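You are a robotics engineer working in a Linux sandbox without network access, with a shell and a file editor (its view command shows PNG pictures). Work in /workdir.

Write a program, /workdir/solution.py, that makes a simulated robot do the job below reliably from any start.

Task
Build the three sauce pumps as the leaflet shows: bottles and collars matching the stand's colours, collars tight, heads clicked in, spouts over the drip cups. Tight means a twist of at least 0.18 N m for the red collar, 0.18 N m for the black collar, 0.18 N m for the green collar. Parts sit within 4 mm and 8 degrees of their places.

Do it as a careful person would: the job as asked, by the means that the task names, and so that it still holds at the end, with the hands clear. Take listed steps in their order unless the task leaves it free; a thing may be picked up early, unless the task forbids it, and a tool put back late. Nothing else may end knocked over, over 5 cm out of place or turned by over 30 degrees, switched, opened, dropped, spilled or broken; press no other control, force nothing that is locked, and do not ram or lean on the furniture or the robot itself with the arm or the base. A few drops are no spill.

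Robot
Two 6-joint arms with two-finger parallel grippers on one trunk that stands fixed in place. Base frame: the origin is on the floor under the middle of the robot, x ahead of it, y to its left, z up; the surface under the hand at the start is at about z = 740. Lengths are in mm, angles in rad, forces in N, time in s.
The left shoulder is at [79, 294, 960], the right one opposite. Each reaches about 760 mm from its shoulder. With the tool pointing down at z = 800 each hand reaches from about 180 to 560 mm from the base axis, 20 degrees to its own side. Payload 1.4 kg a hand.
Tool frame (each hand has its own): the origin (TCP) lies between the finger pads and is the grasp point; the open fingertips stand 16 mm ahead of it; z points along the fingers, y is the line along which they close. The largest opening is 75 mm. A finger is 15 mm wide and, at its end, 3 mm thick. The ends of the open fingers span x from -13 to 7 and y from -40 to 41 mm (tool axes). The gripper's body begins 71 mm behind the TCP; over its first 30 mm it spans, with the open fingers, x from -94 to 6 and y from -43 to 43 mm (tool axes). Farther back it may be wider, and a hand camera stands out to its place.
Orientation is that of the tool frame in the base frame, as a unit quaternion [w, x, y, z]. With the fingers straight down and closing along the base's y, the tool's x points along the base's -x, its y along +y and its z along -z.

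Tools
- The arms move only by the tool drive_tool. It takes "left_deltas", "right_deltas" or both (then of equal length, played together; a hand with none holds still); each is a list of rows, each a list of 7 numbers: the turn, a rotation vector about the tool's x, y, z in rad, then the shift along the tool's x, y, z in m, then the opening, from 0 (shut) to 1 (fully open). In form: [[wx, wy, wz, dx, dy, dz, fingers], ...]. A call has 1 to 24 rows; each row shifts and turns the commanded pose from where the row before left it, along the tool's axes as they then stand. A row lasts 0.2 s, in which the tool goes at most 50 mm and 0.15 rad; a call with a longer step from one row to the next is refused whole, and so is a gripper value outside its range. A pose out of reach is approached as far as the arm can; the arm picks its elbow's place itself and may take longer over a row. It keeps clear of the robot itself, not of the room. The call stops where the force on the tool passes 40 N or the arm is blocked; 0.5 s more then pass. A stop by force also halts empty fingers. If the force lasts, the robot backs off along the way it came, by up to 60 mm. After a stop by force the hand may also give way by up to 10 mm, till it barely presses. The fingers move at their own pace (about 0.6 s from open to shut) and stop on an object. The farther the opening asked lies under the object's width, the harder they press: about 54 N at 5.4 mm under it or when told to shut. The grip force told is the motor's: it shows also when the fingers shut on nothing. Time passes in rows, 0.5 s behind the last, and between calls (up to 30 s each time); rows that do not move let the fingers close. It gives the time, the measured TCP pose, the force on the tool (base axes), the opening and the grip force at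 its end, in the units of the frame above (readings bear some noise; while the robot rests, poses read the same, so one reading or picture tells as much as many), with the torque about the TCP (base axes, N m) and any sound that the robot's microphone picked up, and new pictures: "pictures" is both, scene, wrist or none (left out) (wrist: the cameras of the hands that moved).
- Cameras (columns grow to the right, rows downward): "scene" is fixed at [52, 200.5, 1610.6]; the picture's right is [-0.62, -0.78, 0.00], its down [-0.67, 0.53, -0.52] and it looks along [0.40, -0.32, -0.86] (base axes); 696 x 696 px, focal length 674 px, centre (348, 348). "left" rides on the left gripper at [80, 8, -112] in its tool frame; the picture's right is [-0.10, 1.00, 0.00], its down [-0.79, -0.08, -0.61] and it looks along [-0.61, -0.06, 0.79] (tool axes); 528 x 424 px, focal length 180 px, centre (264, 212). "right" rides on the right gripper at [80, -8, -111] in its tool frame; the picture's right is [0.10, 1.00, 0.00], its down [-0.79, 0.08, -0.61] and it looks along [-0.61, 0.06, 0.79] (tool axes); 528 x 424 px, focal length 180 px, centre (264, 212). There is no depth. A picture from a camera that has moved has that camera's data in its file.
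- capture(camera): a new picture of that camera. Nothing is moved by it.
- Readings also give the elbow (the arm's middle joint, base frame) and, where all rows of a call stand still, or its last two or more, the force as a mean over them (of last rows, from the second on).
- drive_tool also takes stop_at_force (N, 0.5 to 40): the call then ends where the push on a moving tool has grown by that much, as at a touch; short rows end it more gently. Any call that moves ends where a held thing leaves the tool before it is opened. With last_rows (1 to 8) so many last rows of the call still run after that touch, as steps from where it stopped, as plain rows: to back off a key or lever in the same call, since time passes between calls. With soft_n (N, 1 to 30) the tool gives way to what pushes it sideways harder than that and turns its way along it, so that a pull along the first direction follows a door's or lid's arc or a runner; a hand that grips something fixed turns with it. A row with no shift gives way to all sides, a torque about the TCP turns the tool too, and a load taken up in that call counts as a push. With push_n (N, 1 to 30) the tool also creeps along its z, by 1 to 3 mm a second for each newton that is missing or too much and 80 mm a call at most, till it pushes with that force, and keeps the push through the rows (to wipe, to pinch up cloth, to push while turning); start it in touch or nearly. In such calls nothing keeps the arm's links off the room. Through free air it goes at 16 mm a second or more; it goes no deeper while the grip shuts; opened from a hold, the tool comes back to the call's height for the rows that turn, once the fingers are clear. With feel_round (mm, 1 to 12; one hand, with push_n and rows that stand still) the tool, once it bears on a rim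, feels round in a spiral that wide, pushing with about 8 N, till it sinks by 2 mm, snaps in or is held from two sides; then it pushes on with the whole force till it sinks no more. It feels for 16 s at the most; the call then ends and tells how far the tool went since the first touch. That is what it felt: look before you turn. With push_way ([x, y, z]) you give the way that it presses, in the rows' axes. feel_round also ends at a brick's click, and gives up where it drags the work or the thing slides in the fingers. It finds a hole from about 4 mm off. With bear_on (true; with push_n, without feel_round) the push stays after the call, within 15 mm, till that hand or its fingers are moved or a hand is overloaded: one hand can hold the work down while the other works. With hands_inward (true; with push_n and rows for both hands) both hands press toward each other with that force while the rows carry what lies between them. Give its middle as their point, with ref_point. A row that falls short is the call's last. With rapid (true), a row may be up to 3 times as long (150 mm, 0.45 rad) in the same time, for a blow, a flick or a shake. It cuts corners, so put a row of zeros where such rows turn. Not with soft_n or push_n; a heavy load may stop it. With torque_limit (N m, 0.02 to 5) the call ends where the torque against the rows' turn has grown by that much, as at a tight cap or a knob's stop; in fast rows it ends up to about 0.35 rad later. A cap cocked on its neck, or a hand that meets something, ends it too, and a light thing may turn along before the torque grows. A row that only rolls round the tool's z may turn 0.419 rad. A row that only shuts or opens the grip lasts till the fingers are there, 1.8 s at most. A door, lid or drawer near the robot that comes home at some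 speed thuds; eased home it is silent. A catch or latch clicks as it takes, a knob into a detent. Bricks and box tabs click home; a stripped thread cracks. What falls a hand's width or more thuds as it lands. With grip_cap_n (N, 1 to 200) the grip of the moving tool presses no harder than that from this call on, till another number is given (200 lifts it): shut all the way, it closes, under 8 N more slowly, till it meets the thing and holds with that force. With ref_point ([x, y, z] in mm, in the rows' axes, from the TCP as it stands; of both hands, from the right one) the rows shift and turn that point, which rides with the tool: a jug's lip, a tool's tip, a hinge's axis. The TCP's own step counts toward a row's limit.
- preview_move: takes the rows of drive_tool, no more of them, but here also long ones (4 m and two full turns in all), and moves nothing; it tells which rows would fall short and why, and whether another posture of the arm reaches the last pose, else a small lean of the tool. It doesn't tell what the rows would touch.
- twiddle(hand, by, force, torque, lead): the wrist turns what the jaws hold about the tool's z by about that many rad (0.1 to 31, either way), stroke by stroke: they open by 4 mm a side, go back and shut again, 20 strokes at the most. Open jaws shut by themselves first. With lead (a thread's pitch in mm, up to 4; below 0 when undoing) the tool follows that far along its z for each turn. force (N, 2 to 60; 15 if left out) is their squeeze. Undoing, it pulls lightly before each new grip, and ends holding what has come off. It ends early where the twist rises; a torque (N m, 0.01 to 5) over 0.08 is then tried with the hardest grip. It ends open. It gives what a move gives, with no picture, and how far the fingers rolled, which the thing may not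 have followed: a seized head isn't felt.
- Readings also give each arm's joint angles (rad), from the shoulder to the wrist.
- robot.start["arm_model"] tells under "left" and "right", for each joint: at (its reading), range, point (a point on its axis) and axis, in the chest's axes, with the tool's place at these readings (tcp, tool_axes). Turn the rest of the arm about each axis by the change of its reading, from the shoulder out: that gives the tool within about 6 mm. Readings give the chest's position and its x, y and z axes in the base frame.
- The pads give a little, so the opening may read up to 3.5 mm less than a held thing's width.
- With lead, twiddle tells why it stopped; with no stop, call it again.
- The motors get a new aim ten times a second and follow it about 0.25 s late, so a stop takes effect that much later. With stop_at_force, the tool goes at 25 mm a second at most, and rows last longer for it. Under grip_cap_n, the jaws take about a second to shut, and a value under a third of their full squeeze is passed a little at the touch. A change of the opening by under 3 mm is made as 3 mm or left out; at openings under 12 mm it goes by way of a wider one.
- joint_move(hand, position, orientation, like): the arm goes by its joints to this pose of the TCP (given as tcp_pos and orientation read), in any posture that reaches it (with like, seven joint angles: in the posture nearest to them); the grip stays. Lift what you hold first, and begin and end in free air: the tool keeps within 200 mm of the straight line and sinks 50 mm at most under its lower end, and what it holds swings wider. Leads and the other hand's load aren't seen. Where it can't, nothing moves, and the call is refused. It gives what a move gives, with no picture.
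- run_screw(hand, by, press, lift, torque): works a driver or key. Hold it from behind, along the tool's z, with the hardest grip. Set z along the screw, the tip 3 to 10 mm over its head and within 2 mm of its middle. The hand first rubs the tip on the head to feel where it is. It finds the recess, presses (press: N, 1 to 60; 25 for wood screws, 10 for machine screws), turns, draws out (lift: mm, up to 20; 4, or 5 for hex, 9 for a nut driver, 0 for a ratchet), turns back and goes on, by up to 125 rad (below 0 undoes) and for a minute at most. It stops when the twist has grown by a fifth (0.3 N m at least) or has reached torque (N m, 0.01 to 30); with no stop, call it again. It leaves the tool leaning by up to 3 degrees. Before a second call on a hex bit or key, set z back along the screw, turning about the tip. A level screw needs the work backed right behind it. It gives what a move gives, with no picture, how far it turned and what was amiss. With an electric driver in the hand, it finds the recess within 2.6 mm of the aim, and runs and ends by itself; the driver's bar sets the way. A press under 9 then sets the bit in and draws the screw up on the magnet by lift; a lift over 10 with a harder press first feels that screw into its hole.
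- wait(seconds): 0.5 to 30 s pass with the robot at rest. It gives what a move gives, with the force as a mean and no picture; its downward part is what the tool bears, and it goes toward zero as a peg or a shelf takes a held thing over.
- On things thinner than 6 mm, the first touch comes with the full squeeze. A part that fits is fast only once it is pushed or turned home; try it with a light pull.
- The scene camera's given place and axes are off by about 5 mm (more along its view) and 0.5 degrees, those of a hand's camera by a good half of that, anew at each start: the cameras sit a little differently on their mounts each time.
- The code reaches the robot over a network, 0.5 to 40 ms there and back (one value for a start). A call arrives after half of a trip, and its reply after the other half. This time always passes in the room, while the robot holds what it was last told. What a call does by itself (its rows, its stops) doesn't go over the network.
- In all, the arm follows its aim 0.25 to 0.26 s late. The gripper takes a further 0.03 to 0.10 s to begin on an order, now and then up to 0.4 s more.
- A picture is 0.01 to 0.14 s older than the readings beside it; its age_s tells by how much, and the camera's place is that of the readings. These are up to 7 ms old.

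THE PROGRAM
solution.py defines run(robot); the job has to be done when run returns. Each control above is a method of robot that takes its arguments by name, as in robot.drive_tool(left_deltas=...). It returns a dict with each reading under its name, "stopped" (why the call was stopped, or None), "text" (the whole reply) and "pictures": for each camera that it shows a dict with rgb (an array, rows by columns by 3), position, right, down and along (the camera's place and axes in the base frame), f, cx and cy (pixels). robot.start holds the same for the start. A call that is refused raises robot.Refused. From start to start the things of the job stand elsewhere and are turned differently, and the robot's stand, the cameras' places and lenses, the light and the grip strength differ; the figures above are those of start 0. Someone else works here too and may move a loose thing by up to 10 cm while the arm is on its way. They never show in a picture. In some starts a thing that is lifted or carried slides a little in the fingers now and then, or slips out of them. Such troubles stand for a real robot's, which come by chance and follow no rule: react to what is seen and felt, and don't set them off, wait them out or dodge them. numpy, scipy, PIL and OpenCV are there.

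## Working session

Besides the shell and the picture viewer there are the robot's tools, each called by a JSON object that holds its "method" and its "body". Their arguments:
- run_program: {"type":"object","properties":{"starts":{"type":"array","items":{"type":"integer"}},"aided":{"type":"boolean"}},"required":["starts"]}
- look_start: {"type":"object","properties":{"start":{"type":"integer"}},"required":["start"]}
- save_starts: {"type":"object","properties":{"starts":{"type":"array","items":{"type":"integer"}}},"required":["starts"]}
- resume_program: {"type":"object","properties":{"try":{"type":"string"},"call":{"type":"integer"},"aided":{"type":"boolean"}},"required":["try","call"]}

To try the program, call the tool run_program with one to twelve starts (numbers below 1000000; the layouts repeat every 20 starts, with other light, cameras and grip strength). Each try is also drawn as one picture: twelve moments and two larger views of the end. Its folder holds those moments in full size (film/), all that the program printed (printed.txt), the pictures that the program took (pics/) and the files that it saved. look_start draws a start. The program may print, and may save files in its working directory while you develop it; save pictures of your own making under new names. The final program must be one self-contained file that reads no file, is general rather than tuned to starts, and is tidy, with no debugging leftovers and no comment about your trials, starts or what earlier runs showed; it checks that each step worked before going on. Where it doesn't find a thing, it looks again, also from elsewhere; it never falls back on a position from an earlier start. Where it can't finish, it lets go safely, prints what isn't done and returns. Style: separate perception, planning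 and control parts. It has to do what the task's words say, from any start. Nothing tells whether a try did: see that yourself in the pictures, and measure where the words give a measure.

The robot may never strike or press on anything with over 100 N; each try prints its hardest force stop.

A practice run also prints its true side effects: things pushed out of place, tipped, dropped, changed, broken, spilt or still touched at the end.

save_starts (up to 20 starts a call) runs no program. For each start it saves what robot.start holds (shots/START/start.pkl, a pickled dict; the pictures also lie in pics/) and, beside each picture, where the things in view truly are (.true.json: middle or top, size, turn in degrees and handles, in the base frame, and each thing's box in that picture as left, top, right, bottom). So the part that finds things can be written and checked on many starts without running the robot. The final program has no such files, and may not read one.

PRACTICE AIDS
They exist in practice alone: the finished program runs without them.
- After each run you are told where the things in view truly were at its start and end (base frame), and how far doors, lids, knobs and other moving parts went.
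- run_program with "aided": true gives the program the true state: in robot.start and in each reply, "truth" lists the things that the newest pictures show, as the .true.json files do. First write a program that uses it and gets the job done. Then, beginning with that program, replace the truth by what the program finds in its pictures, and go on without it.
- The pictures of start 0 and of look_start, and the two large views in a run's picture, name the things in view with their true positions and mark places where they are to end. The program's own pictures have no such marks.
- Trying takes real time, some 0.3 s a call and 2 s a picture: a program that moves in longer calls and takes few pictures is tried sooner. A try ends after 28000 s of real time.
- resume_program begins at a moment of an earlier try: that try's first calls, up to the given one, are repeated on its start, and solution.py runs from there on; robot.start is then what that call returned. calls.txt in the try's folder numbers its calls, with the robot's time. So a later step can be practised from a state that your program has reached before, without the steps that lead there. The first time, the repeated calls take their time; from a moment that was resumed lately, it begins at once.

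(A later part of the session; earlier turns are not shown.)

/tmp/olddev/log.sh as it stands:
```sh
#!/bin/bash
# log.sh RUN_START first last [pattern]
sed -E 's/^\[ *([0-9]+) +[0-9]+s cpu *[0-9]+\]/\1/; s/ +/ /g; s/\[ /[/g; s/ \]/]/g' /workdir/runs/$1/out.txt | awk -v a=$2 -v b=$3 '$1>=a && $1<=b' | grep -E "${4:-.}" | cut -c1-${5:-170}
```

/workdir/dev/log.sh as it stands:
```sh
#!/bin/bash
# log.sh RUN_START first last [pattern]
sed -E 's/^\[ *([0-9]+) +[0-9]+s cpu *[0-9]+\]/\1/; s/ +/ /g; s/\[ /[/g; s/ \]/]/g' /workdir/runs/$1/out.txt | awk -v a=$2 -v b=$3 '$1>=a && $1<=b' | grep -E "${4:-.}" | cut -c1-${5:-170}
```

```bash
cd /workdir && ls src dev && wc -l src/*
```

```text
dev:
__pycache__
arcs.py
body.py
body2.py
brute.py
cache.py
calib.py
calib_get.py
dbg.py
det.py
dims.py
dv.py
e
ed.py
exp.py
fingers.py
fit0.py
fit1.py
g1.pkl
g2.pkl
g3.pkl
g4.pkl
hover.py
kin0.py
lean.py
lean2.py
lean3.py
lean4.py
log.sh
mk.py
mont.py
null.py
pecks.py
pics.py
plan.py
replay.py
rest_replay.py
show.py
slip_replay.py
slips.py
stats.py
sum.sh
t.py
t2.py
t3.py
t4.py
tilts.py
wb.py

src:
__pycache__
a_geometry.py
b_models.py
c_kinematics.py
d_vision.py
e_world.py
f_detect.py
f_track.py
g_paths.py
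h_grasps.py
i_plans.py
j_control.py
k_looking.py
l_skills.py
m_job.py
      0 src/__pycache__
    294 src/a_geometry.py
    326 src/b_models.py
    208 src/c_kinematics.py
    323 src/d_vision.py
    129 src/e_world.py
    419 src/f_detect.py
    256 src/f_track.py
    240 src/g_paths.py
    488 src/h_grasps.py
    144 src/i_plans.py
    184 src/j_control.py
    144 src/k_looking.py
    363 src/l_skills.py
    216 src/m_job.py
   3734 totalwc: src/__pycache__: Is a directory
```

```bash
cd /workdir && dev/log.sh 051_start218 225 275 . 200 | head -90
```

```text
228 look r 115 0.68 [-0.12 0.01 0.25 0.63 -0.21 0.29]
228 refit green bottle [0.1 -0.06 0.88 -0.2 -1.35 0.13] 121 0.4
228 SETBACK the green bottle is not where it was [162.37 292.98 52.31]
231 look r 211 0.58 [0. 0.09 0.02 1.58 -0.86 0.65]
233 look r 230 0.59 [-0.16 0.01 -0.01 0.15 1.8 -0.02]
235 look r 254 0.58 [-0.05 0.02 0.08 0.51 -0.69 0.12]
237 look r 178 0.55 [-0.06 0.12 -0.15 0.92 -0.32 1.17]
240 look l 300 0.54 [-0.14 0.35 0.27 -0.73 -1.03 -2.19]
242 refit red bottle [-0.2 0.07 -0.3 0.17 -0.18 -0.23] 271 0.58
242 refit black bottle [-0.23 0.21 0.09 -0.17 -0.08 -0.27] 246 0.57
242 found green bottle [159.26 289.75 52.2] up 1.0 [18.17 5.44] 445 | true-est [-0.26 0.25 -0.2] tilt 0 (est 0) yaw -83.0 age 0
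242 FAINT missing
242 SEARCHED [162.37 292.98 52.31] missing
242 TASK bottle green place
242 PLAN take green bottle [159.26 289.75 52.2] 5.1 r(153,288,99 w32 tilt70) r(49,-82,106 w32 tilt70)
246 look r 133 0.72 [-0.11 0.05 0.2 0.53 0.86 0.77]
246 refit green bottle [0.47 0.15 2.28 0.59 0.25 -0.83] 99 0.41
246 truth | true-est [-0.85 0. 0.63] tilt 0 (est 0) yaw -83.0 age 0
246 room 6.0 6.0
249 look r 91 0.71 [0.15 -0.07 0.1 -0.64 0.63 -0.04]
249 refit green bottle [-0.24 0.15 -0.5 1.79 0.55 0.79] 67 0.33
249 at grip [-0.52 0.36 -0.57 3.19 0.26 1.93] [-10.3 -7.5 2.9]
252 shut 30.7 32.4 44.4
253 look r 97 0.73 [-0.02 0.05 0.02 -0.13 -0.54 -0.47]
253 in hand green bottle [-0.84 -0.08 0.36 -1.63 -0.26 -1.06]
255 look r 93 0.77 [-0.07 0.11 0.14 -0.25 -0.73 -1.59]
255 slip? 51 0.39 54 0.42 3.03
255 PLAN leave green bottle [159.87 289.26 92.51] 1.54 r(50,-81,106 w32 tilt70)
256 SETBACK the green bottle has left the hand [161.48 233.13 244.42]
261 look r 149 0.6 [0.05 0.02 -0.41 0.99 -1.52 0.77]
263 look r 304 0.65 [-0.01 0.05 -0.02 0.08 -0.55 -0.32]
265 look r 309 0.58 [-0.1 0.01 0.04 -0.61 1.06 0.55]
268 look r 294 0.58 [-0.2 -0.07 -0.15 1.16 -1.42 -0.45]
270 look r 457 0.54 [0.1 0.18 0.13 -1.01 1.06 -0.29]
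272 refit red bottle [-0.34 -0. -0.12 0.16 -0.33 -0.16] 344 0.63
272 refit black bottle [0.4 -0.38 -1.49 0.81 0.85 -0.22] 221 0.47
272 found green bottle [133.37 382.99 24.7] up -0.23 [10.21 5.66] 215 | true-est [2.63 0.01 -1.7] tilt 102 (est 103) yaw 90.0 age 0
272 FAINT green bottle missing
274 look l 424 0.62 [-0.14 0.04 0.34 -0.06 1.84 -0.66]
```

```bash
cd /workdir && cat src/l_skills.py
```

```text
from k_looking import *

# ======================================================================================================================
# Control: handling the parts
# ======================================================================================================================

GRIP_FORCE = {"drip cup": 12, "bottle": 45, "tube": 45, "collar": 45, "spring": 25, "head": 45}
TOWING_GRIP, TOWING_STEP = 45, 12.0
TIGHT_TWIST, BEAR_DOWN, CLICK_PUSHES = 0.3, 2.5, (17, 23, 30)


def shows_tight(twists):
    """Whether the last twists, read step by step, lie surely above what the task asks for."""
    return twists[-1] >= 1.5 * TIGHT_TWIST or min(twists[-2:]) >= TIGHT_TWIST


class Hands:
    def __init__(self, lookout):
        self.lookout, self.control, self.world, self.random = lookout, lookout.control, lookout.world, lookout.random
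        self.failed_grips = []

    def router(self, part, goals=(), ignoring=(), foreseen=()):
        return Router(self.world, part, goals, self.random, self.failed_grips, ignoring, foreseen)

    def holder(self, part):
        return next((arm for arm in self.world.arms if arm.held is part), None)

    def _find_again(self, arm, part, fit):
        """Gives up a part that a close look does not bear out. One that has been sought anew may show less clearly."""
        sought = any(norm(part.middle - place) < 40 for place in self.world.doubted)
        pale = part.kind is SPRING or part.kind is TUBE and part.pose[2, 2] > 0.9
        if fit.count > 10 and fit.support < arm.clarity * (0.43 if sought else 0.6 if pale else 0.75):
            self.world.forget(part)
            raise Setback(f"the {part.kind} is not where it was", part.middle)

    def _pinch(self, arm, name, width, force):
        self.control.shut(arm, force)
        P('  shut', arm.opening, width, self.control.reply[arm.name + '_grasp_force'])  #dbg
        if not width - 4.5 < arm.opening < width + 2.5:
            raise Setback(f"the fingers have missed the {name}", arm.tool[:3, 3])

    def take(self, part, hold, earlier):
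        """Lifts a part, or leaves it alone if a close look shows that the plan no longer suits it.

        That look is added to the earlier ones, and the more of them there are, the more leeway a plan has.
        """
        arm, control, world = hold.arm, self.control, self.world
        planned = Part(part.kind, hold.part_pose)
        part.pose, grip = planned.pose, inverse(planned.pose) @ hold.tool
        site, closing = apply(inverse(planned.pose), hold.site), hold.closing @ planned.pose[:3, :3]
        self.failed_grips.append(hold.tool)
        control.set_fingers(arm, hold.opening)
        control.go(arm, arm.readings_for(shift(hold.hand_way) @ hold.tool))
        views = [self.lookout.look_from_above(), self.lookout.look(arm, part)][::-1]
        self._find_again(arm, part, refit_resting(world, part, views + earlier, 4 * DEG, 2.5, lookalikes(part)))
        P('  truth', tell_truth(part))  #dbg
        before, now = self.router(part).hand_clearance(np.array([hold.tool, part.pose @ grip]), hold.opening)
        P('  room', before, now)  #dbg
        if farthest_shift(planned, part.pose) > 5 + 7 * len(earlier) or now < min(before, 2) - 1 - len(earlier):
            earlier.append(views[0])
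            self.failed_grips.pop()
            return
        control.settle(arm, shift(0.85 * hold.hand_way) @ part.pose @ grip, 2.0, 1)
        control.glide(arm, part.pose @ grip, 9)
        refit_resting(world, part, [self.lookout.look(arm, part)])
        P('  at grip', pose_step(arm.tool, part.pose @ grip) * D6, control.force(arm))  #dbg
        if gap_between(arm.tool, part.pose @ grip)[0] > 7 or control.force(arm) @ unit(hold.hand_way) > 18:
            raise Setback(f"the way to the {part.kind} is blocked", part.middle)
        control.settle(arm, part.pose @ grip, 1.5, 1)
        in_hand = inverse(arm.tool) @ part.pose
        in_hand = turned(in_hand, rot_between(in_hand[:3, :3] @ closing, EY), apply(in_hand, site))
        try:
            self._pinch(arm, part.kind, hold.width, GRIP_FORCE[part.kind.name])
        except Setback:
            world.forget(part)
            raise
        arm.held, arm.site, arm.held_width = part, site, arm.opening
        arm.in_hand = shift(-apply(in_hand, site)[1] * EY) @ in_hand
        seen = refit_held(world, arm, self.lookout.look(arm))
        control.glide(arm, shift(hold.part_way) @ arm.tool)
        view = self.lookout.look(arm)
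        if not notice_slip(world, arm, view) and not seen:
            refit_held(world, arm, view)
        self.failed_grips.pop()
        earlier.clear()

    def bring(self, hold):
        """Carries the held part to the upper end of the straight way to a berth; gives False if it slid on the way."""
        arm = hold.arm
        self.control.go(arm, arm.readings_for(shift(hold.part_way) @ hold.tool))
        view = self.lookout.look(arm)
        sample_held(self, arm, view)  #dbg
        return not notice_slip(self.world, arm, view)

    def _let_go(self, hold):
        """Opens the hand, draws it back and gives views of what it has left."""
        arm, part = hold.arm, hold.arm.held
        self.control.press(arm, 1, 2)
        self.control.release(arm, hold.opening)
        self.control.glide(arm, shift(hold.hand_way) @ arm.tool)
        return [self.lookout.look_from_above(), self.lookout.look(arm, part)][::-1]

    def put_down(self, hold):
        arm, part = hold.arm, hold.arm.held
        self.control.settle(arm, shift(hold.part_way) @ hold.tool, 2.0, 1)
        self.control.glide(arm, shift(5 * EZ) @ hold.tool)
        self.control.sink(arm, 11)
        views = self._let_go(hold)
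        part.pose = laid_to_rest(part.kind, shift(-part.kind.hover(part.pose) * EZ) @ part.pose)
        self._find_again(arm, part, refit_resting(self.world, part, views, 6 * DEG, 4))

    def carry(self, router):
        """Brings the router's part above one of its goals, by way of other grips if need be; gives the hold there."""
        part, looks = router.part, []
        for _ in range(11):
            arm = self.holder(part)
            cost, holds = router.plan_leaving(arm) if arm else router.plan_taking()
            P('PLAN', 'leave' if arm else 'take', part.kind, part.middle, cost, *map(describe, holds))  #dbg
            if not holds:
                break
            if not arm:
                self.take(part, holds[0], looks)
            elif self.bring(holds[0]):
                if holds[0].berth in router.goals:
                    return holds[0]
                self.put_down(holds[0])
        raise Setback(f"no way for the {part.kind}")

    def set_aside(self, part, away_from=None):
        self.put_down(self.carry(self.router(part).aim_at_free_places(away_from)))

    def lower_and_let_go(self, arm):
        part = arm.held
        self.control.sink(arm, arm.tool[2, 3] - TABLE_Z)
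        self.control.press(arm, 1, 2)
        self.control.release(arm, arm.opening + 2 * FINGER_ROOM)
        raise Setback(f"the {part.kind} was put down short of its place", part.middle)

    def _sight(self, arm, stack, mouth):
        """Finds a pump's parts one by one, from where the held part does not hide them."""
        tool = plan_sighting(self.world, arm, self.lookout.last_view[arm], stack, mouth)
        if tool is not None:
            self.control.glide(arm, tool)
        view = self.lookout.look(arm, *stack)
        steer_by(self.world, arm, view, stack, mouth)
        for part in stack[::-1]:
            refit_seated(self.world, part, [view], (0.1, 0.7))
        snap(view, [arm.held, *stack], self.world.all_but(None), 'sight', mouth, 60, 5)  #dbg

    def _tip_offset(self, arm, colour):
        """Looks where the held part's tip is from its mouth."""
        part, name = arm.held, arm.held.kind.name
        stack, mouth = self.world.stack(name, colour), self.world.spot(name, colour, FITTINGS[name].mouth)
        view = self.lookout.glance(arm) if stack else self.lookout.look(arm)
        if stack:
            steer_by(self.world, arm, view, stack, mouth)
        snap(view, [part, *stack], self.world.all_but(None), 'aim', mouth, 50, 6)  #dbg
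        return apply(part.pose, on_axis(FITTINGS[name].tip)) - mouth, view

    def _aim(self, arm, colour, offset):
        """Steers the held part's tip to an offset from its mouth, by sight; gives the offset that it got to."""
        part, fitting = arm.held, FITTINGS[arm.held.kind.name]
        target = self.world.spot(part.kind.name, colour, fitting.mouth) + offset
        for gain in (1, 1, 0.7, 0.7):
            self.control.glide(arm, blend(arm.tool, tool_over(arm, on_axis(fitting.tip), target), gain))
            miss = self._tip_offset(arm, colour)[0] - offset
            P('  miss', miss, np.degrees(part.pose[:2, 2]))  #dbg
            if norm(miss[:2]) < 0.25 + 0.35 * fitting.play and angle_between(part.pose[:3, 2], EZ) < 1.5 * DEG:
                break
        return offset + miss

    def insert(self, hold, colour):
        """Puts the held part into its pump: it aims, feels whether the tip goes in, and aims anew if not."""
        arm, part, control, world = hold.arm, hold.arm.held, self.control, self.world
        fitting, stack = FITTINGS[part.kind.name], world.stack(part.kind.name, colour)
        mouth, depth = world.spot(part.kind.name, colour, fitting.mouth), fitting.mouth - fitting.tip - hold.berth.pose[2, 3]

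        def entered():
            return fitting.mouth - apply(part.pose, on_axis(fitting.tip))[2]

        if fitting.play < 1:
            self._sight(arm, stack, mouth)
        if fitting.tip:
            control.glide(arm, tool_over(arm, np.zeros(3), mouth + 7 * EZ))
        hunch = Hunch(mouth - apply(tool_over(arm, on_axis(fitting.tip), mouth), arm.mount[:3, 3]), fitting.play)
        for attempt in range(6):
            start = self._aim(arm, colour, hunch.aim() + (3.5 if attempt else 5) * EZ)
            control.sink(arm, 10 - entered())
            P('  ENTERED', entered(), 'of', depth, 'from', start @ axes_from(EZ, hunch.sight), tell_truth(part))  #dbg
            past_rim = entered() > 6.5
            if past_rim:
                control.sink(arm, depth + 3 - entered())
            if entered() > depth - (2 if part.kind in (SPRING, HEAD) else max(5, depth / 4)):
                break
            offset, view = self._tip_offset(arm, colour)
            P('  on rim at', offset @ axes_from(EZ, hunch.sight))  #dbg
            sample_held(self, arm, view, 'rim')  #dbg
            if not notice_slip(world, arm, view):
                hunch.rule_out(start, offset)
                if attempt == 0 and not past_rim and part.kind is not HEAD:
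                    hunch.feel_depth(offset)
            control.glide(arm, shift((6 + max(entered(), 0)) * EZ) @ arm.tool)
        else:
            self.failed_grips.append(hold.tool)
            control.glide(arm, shift(20 * EZ) @ arm.tool)
            self.set_aside(part)
            raise Setback(f"the {part.kind} does not go in")
        P('  DOWN', entered(), 'of', depth)  #dbg
        views = self._let_go(hold)
        part.station = colour
        self.confirm(part, views)

    def confirm(self, part, views):
        """Makes sure that a part sits in its pump, by more views if these leave a doubt."""
        if sits_right(self.world, part, views):
            return
        views = self.lookout.look_around(part.middle + 15 * STAR, 2, part.middle[2] + np.array([70, 150]))
        if not views or not sits_right(self.world, part, views):
            part.station, part.fast = None, False
            raise Setback(f"the {part.kind} does not sit right", part.middle)

    def _close_in(self, part, height, width, angle):
        """Brings open fingers about a seated part, so that they can turn it; gives the stroke."""
        stroke = plan_stroke(self.world, part, apply(part.pose, on_axis(height)), width, angle)
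        if stroke is None:
            raise Setback(f"no grip turns the {part.kind}")
        arm, centre = stroke.arm, apply(part.pose, on_axis(height))
        P('STROKE', arm.name, np.degrees([angle, stroke.angle, np.arccos(-stroke.grip[2, 2])]))  #dbg
        self.control.set_fingers(arm, stroke.opening)
        self.control.go(arm, arm.readings_for(shift(centre + stroke.hand_way) @ stroke.grip))
        self._track(arm, part, height, self.lookout.look(arm, part))
        self.control.glide(arm, shift(apply(part.pose, on_axis(height))) @ stroke.grip, 10)
        return stroke

    def _track(self, arm, part, height, view):
        stack = self.world.stack(part.kind.name, part.station)
        steer_by(self.world, arm, view, stack if part.kind is HEAD else [part, *stack], apply(part.pose, on_axis(height)))
        if part.kind is HEAD:
            part.pose = seat_of(self.world, part, part.station)
            refit_head(self.world, part, [view], 50 * DEG)
        snap(view, [part, *stack], self.world.all_but(None), 'track', part.middle)  #dbg

    def _grip_axis(self, part, height, width, stroke, force):
        self._track(stroke.arm, part, height, self.lookout.glance(stroke.arm))
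        self.control.settle(stroke.arm, shift(apply(part.pose, on_axis(height))) @ stroke.grip, 1.5, 1)
        try:
            self._pinch(stroke.arm, part.kind, width, force)
        except Setback:
            part.station = part.station if part.kind is not HEAD else None
            raise

    def _draw_back(self, part, stroke):
        self.control.glide(stroke.arm, shift(stroke.hand_way) @ stroke.arm.tool)
        self.confirm(part, [self.lookout.look(stroke.arm, part), self.lookout.look_from_above()])

    def tighten(self, collar):
        """Screws a collar down till the twist, less that of a stroke with open fingers, shows it tight."""
        control, height, width = self.control, COLLAR_HEIGHT / 2 + 1, 2 * COLLAR_RADIUS
        stroke = self._close_in(collar, height, width, -4 * np.pi)
        arm, count = stroke.arm, int(abs(stroke.angle) / (26 * DEG)) + 1
        idle, twists, swung = [], [0.0], abs(stroke.angle)
        for _ in range(count):
            control.swing(arm, collar.middle, stroke.angle / count)
            idle.append(control.twist(arm))
        for _ in range(int(8 * np.pi / abs(stroke.angle)) + 1):
            control.swing(arm, collar.middle, swung)
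            self._grip_axis(collar, height, width, stroke, GRIP_FORCE["collar"])
            swung = 0.0
            while swung < abs(stroke.angle) - 3 * DEG and not shows_tight(twists):
                step = min((10 if collar.pose[2, 3] < NEARLY_TIGHT_LEVEL else 30) * DEG, abs(stroke.angle) - swung)
                lead = THREAD_PITCH * step / (2 * np.pi)
                control.swing(arm, collar.middle, -step, -lead - BEAR_DOWN * (swung == 0))
                collar.pose[2, 3], swung = max(TIGHT_LEVEL, collar.pose[2, 3] - lead), swung + step
                twists.append(control.twist(arm) - np.median(idle))
            P('  twists', np.array(twists[-6:]) * 100, 'idle', np.array(idle) * 100, 'turned', (106 - collar.pose[2, 3]) * 120, 'off', arm.tool[:3, 3] - apply(collar.pose, on_axis(height)), control.force(arm), arm.opening)  #dbg
            collar.fast = shows_tight(twists)
            if collar.fast:
                control.swing(arm, collar.middle, 4 * DEG, BEAR_DOWN)
            control.release(arm, stroke.opening)
            if collar.fast:
                control.swing(arm, collar.middle, swung)
                return self._draw_back(collar, stroke)
        raise Setback(f"the {collar.kind} does not get tight")

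    def click_in(self, head):
        """Turns a head's spout over its cup, as far as one grip allows, and once it is there pushes the head home."""
        control, height, width = self.control, (STEM_HEIGHT + HEAD_HEIGHT) / 2 + 1, 2 * KNOB_RADIUS
        stroke = self._close_in(head, height, width, spout_miss(head))
        arm, swung, (low, high) = stroke.arm, 0.0, sorted((0, stroke.angle))
        self._grip_axis(head, height, width, stroke, GRIP_FORCE["head"])
        self._track(arm, head, height, self.lookout.glance(arm))
        for _ in range(3):
            angle, centre = np.clip(spout_miss(head), low - swung - 0.2, high - swung + 0.2), head.pose[:3, 3]
            P('  spout', np.degrees([spout_miss(head), angle]))  #dbg
            if abs(angle) < 1.5 * DEG:
                break
            control.swing(arm, centre, angle)
            head.pose, swung = turned(head.pose, rot(angle * EZ), centre), swung + angle
            self._track(arm, head, height, self.lookout.look(arm, head))
        if abs(spout_miss(head)) < 3.5 * DEG:
            self._push_home(arm, head)
        control.release(arm, stroke.opening)
        self._draw_back(head, replace(stroke, hand_way=rot(swung * EZ) @ stroke.hand_way))
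        if not is_done(head):
            raise Setback("the head is not clicked in with its spout over the cup")

    def _push_home(self, arm, head):
        for force in CLICK_PUSHES:
            before = arm.tool[2, 3]  #dbg
            self.control.press(arm, force, 8)
            P('  push', force, head.fast, before - arm.tool[2, 3], self.control.force(arm))  #dbg
            if head.fast:
                break
        self.control.press(arm, 1, 8)
        P('  relaxed', before - arm.tool[2, 3], self.control.force(arm))  #dbg

    def tow_board(self, offset, enough=lambda: False, lead=None):
        """Slides the board by a peg or a socket, till that is at an offset from its first place or it is enough.

        lead is another point of the board that is to get there instead.
        """
        control, world = self.control, self.world

        def way_left(pin):
            point = pin if lead is None else lead
            return apply(world.first_place, point + offset) - point

        hold = plan_towing(world, way_left(HOLDERS_MIDDLE))
        if hold is None:
            raise Setback("no grip slides the board")
        arm = hold.arm
        control.set_fingers(arm, hold.opening)
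        control.go(arm, arm.readings_for(shift(hold.hand_way) @ hold.tool))
        for share in (0.4, 0):
            self.lookout.look(arm)
            control.glide(arm, shift(share * hold.hand_way) @ hold.tool, 9)
        self._pinch(arm, "peg or socket", hold.width, TOWING_GRIP)
        course, aside = unit(way_left(hold.site)) @ world.first_place[:3, :3], np.zeros(3)
        for _ in range(30):
            way, ahead = way_left(hold.site), world.first_place[:3, :3] @ course
            P('  tow', way, control.force(arm))  #dbg
            if way @ ahead < 1.2 or enough():
                break
            before, aside = aside, way - (way @ ahead) * ahead
            step = np.clip(0.5 * way @ ahead, 2, TOWING_STEP) * ahead + 0.6 * aside + 2 * (aside - before)
            control.glide(arm, shift(step) @ arm.tool, 4)
            self.lookout.look_from_above()
        control.rest(arm, 10, soft_n=2)
        P('  eased', control.force(arm))  #dbg
        control.release(arm, hold.opening)
        control.glide(arm, shift(hold.hand_way) @ arm.tool)
        self.lookout.look_from_above()
        self.lookout.look(arm)
        P('  towed', pose_step(np.eye(4), world.first_place) * D6)  #dbg

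    def come_free(self):
        """After a setback: opens an empty hand a little, and takes each hand up and away from what it may touch."""
        for arm in self.world.arms:
            if not arm.held and self.control.fingers[arm] == 0:
                self.control.release(arm, arm.opening + 10)
            path = work_free(Space.of(self.world, arm), arm.q, 25)
            if len(path) > 1:
                self.control.follow(arm, path, CREEP_PACE)
```

```bash
cd /workdir && sed -n 250,262p runs/051_start218/calls.txt | cut -c1-400; cat src/j_control.py; ls runs/051_start218 | head
```

```text
250 351.7 s drive_tool
251 352.8 s drive_tool
252 353.7 s drive_tool
253 353.7 s capture
254 355.1 s drive_tool
255 355.1 s capture
256 358.0 s drive_tool
257 358.9 s drive_tool
258 359.9 s drive_tool
259 359.9 s capture
260 362.9 s drive_tool
261 362.9 s capture
262 365.8 s drive_tool
from i_plans import *

# ======================================================================================================================
# Control
# ======================================================================================================================

LIGHT_PUSH, SINK_PER_ROW = 3.0, 1.9


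class Setback(Exception):
    """A step did not come off; the job looks again, about the place if one is given, and tries anew."""

    def __init__(self, reason, place=None):
        super().__init__(reason)
        self.place = place


def reading_pose(reply, name):
    w, x, y, z = reply[f"{name}_orientation"]
    return frame(Rotation.from_quat([x, y, z, w]).as_matrix(), reply[f"{name}_tcp_pos"])


class Controller:
    """Drives the arms to poses on the board and keeps the world's record of them up to date."""

    def __init__(self, robot, world):
        self.robot, self.world = robot, world
        self.fingers = {arm: min(1.0, robot.start[f"{arm.name}_opening"] / MAX_OPENING) for arm in world.arms}
        self.reply = self._note(robot.start)
        for arm in world.arms:
            arm.mount = inverse(reading_pose(robot.start, arm.name)) @ picture_pose(robot.start["pictures"][arm.name])

    def _note(self, reply):
        for arm in self.world.arms:
            arm.q = arm.chain.sharpen(np.delete(reply[f"{arm.name}_joint angles"], 2), reply[f"{arm.name}_tcp_pos"])
            arm.opening = reply[f"{arm.name}_opening"]
            if arm.held:
                arm.held.pose = arm.tool @ arm.in_hand
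        return reply

    def picture(self, camera):
        return self.robot.capture(camera=camera)["pictures"][camera]

    def force(self, arm):
        return np.array(self.reply.get(f"{arm.name}_mean force") or self.reply[f"{arm.name}_wrist_force"])

    def twist(self, arm):
        return self.reply[f"{arm.name}_wrist_torque"][2]

    def _listen(self, arm):
        """A head that the hand works on snaps as it goes home, and pops as it comes out again."""
        sounds = re.findall(r"snap|click|pop", self.reply["text"].partition("heard")[2])
        heads = [part for part in self.world.parts if part.kind is HEAD and part.station]
        if sounds and heads:
            min(heads, key=lambda head: norm(head.pose[:3, 3] - arm.tool[:3, 3])).fast = sounds[-1] != "pop"

    @staticmethod
    def check_reach(arm, steps):
        """Refuses rows that would stretch the arm out, since it cannot be steered there."""
        poses = itertools.accumulate(frame(rot(steps[:, :3]), steps[:, 3:]), np.matmul, initial=arm.chain.forward(arm.q))
        bend = arm.chain.inverse(np.array(list(poses)))[0][:, 2] - ELBOW_SET
        if bend.min() < min(bend[0] - 0.02, LEAST_BEND - 0.06):
            raise Setback("out of reach")

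    def drive(self, arm, steps, **options):
        """Plays rows of turn and shift, in rad and mm."""
        self.check_reach(arm, np.asarray(steps))
        rows = [[*map(float, step[:3]), *map(float, step[3:] / 1000), self.fingers[arm]] for step in np.asarray(steps)]
        for first in range(0, len(rows), 24):
            try:
                reply = self.robot.drive_tool(**{f"{arm.name}_deltas": rows[first:first + 24]}, **options)
            except self.robot.Refused as refusal:
                raise Setback(str(refusal)) from refusal
            self.reply = self._note(reply)
            self._listen(arm)
            self._check_hold(arm)
            if reply["stopped"]:
                raise Setback(reply["stopped"], arm.tool[:3, 3])
            if "would meet" in reply["text"]:
                raise Setback("the robot is in its own way")

    def _check_hold(self, arm):
        part = arm.held
        if part and arm.opening < 2.5:
            self.world.parts.remove(part)
            arm.held = None
            raise Setback(f"the {part.kind} has left the hand", part.middle)
        if part and arm.opening < arm.held_width - 4:
            arm.held_width = arm.opening
            raise Setback(f"the {part.kind} has shifted in the hand")

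    def rest(self, arm, rows=2, **options):
        self.drive(arm, np.zeros((rows, 6)), **options)

    def set_fingers(self, arm, width, **options):
        self.fingers[arm] = float(np.clip(width / MAX_OPENING, 0, 1))
        self.rest(arm, 1, **options)

    def shut(self, arm, force):
        self.set_fingers(arm, 0, grip_cap_n=force)
        self.rest(arm)

    def release(self, arm, width):
        arm.held = None
        self.set_fingers(arm, width)
        self.rest(arm)

    @staticmethod
    def steps_along(arm, postures, pace, gentle=True):
        """Rows that lead through closely spaced postures at a pace in mm a row, starting and ending gently."""
        poses = arm.chain.forward(postures)
        small = pose_step(poses[:-1], poses[1:])
        length = np.r_[0, np.cumsum(np.maximum(norm(small[:, 3:]), min(pace, 40) / 0.12 * norm(small[:, :3])))] + 1e-9
        marks = [0.0]
        while marks[-1] < length[-1]:
            room = min(marks[-1], length[-1] - marks[-1])
            marks.append(marks[-1] + (min(pace, 8 + 0.7 * room) if gentle else pace))
        marks = np.array(marks) * length[-1] / marks[-1]
        poses = arm.chain.forward(np.stack([np.interp(marks, length, column) for column in postures.T], -1))
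        local = inverse(poses[:-1]) @ poses[1:]
        return np.c_[rotvec(local[:, :3, :3]), local[:, :3, 3]]

    def follow(self, arm, path, pace):
        """Goes through free air along straight ways between postures."""
        fine = np.vstack([np.linspace(a, b, 40) for a, b in zip([arm.q, *path[1:]], path[1:])])
        self.drive(arm, self.steps_along(arm, fine, pace))
        if joint_way(arm.q, path[-1]) > 14:
            self.drive(arm, self.steps_along(arm, np.linspace(arm.q, path[-1], 10), pace))

    def go(self, arm, posture):
        """Takes the arm to a posture by a free way, with the other arm out of it."""
        if posture is not HOME:
            self.park(self.world.other(arm))
        legs = plan_path(Space.of(self.world, arm), posture)
        if not legs:
            raise Setback("no free way")
        for path, pace in legs:
            self.follow(arm, path, pace)

    def park(self, arm):
        if joint_way(arm.q, HOME) > 60:
            self.go(arm, HOME)

    def glide(self, arm, goal, pace=15.0, **options):
        """Moves the tool straight to a pose."""
        if arm.model.solve(goal)[1] < -0.03:
            raise Setback("out of reach")
        start, end = arm.chain.forward(np.array([arm.q, arm.readings_for(goal)]))
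        postures = arm.chain.inverse(blend(start, end, np.linspace(0, 1, 12)))[0]
        self.drive(arm, self.steps_along(arm, postures, pace, pace > 8), **options)

    def settle(self, arm, goal, tolerance=1.0, tries=3):
        """Glides to a pose in free air, and on till the readings agree with it."""
        for _ in range(tries):
            way, turn = gap_between(arm.tool, goal)
            if way < tolerance and turn < tolerance * 0.6 * DEG:
                return
            self.glide(arm, goal)

    @staticmethod
    def downward(arm, force):
        """The options of a call that pushes straight down."""
        return {"push_n": force, "push_way": [float(v) for v in -arm.tool[2, :3]]}

    def press(self, arm, force, rows):
        self.rest(arm, rows, **self.downward(arm, force))

    def sink(self, arm, distance):
        """Lowers the tool with a light push till it has gone that far or is held up; gives how far it went."""
        start, gone = arm.tool[2, 3], 0.0
        while gone < distance - 1.5:
            rows = int(np.clip((distance - gone) / SINK_PER_ROW + 0.5, 2, 12))
            self.press(arm, LIGHT_PUSH, rows)
            before, gone = gone, start - arm.tool[2, 3]
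            P('  sink', rows, gone - before, self.force(arm))  #dbg
            if gone - before < 0.4 * SINK_PER_ROW * rows:
                break
        return gone

    def swing(self, arm, centre, angle, rise=0.0):
        """Turns the tool about the vertical through a point, and lets it rise or sink meanwhile."""
        shares = np.linspace(0, 1, int(abs(angle) / 0.1) + 3)[1:]
        poses = [shift(t * rise * EZ) @ turned(arm.tool, rot(t * angle * EZ), centre) for t in shares]
        self.drive(arm, self.steps_along(arm, np.array([arm.q, *map(arm.readings_for, poses)]), 40, False))
calls.txt
cp
dbg
film
film.png
held
out.txt
pics
printed.txt
replies.txt
```

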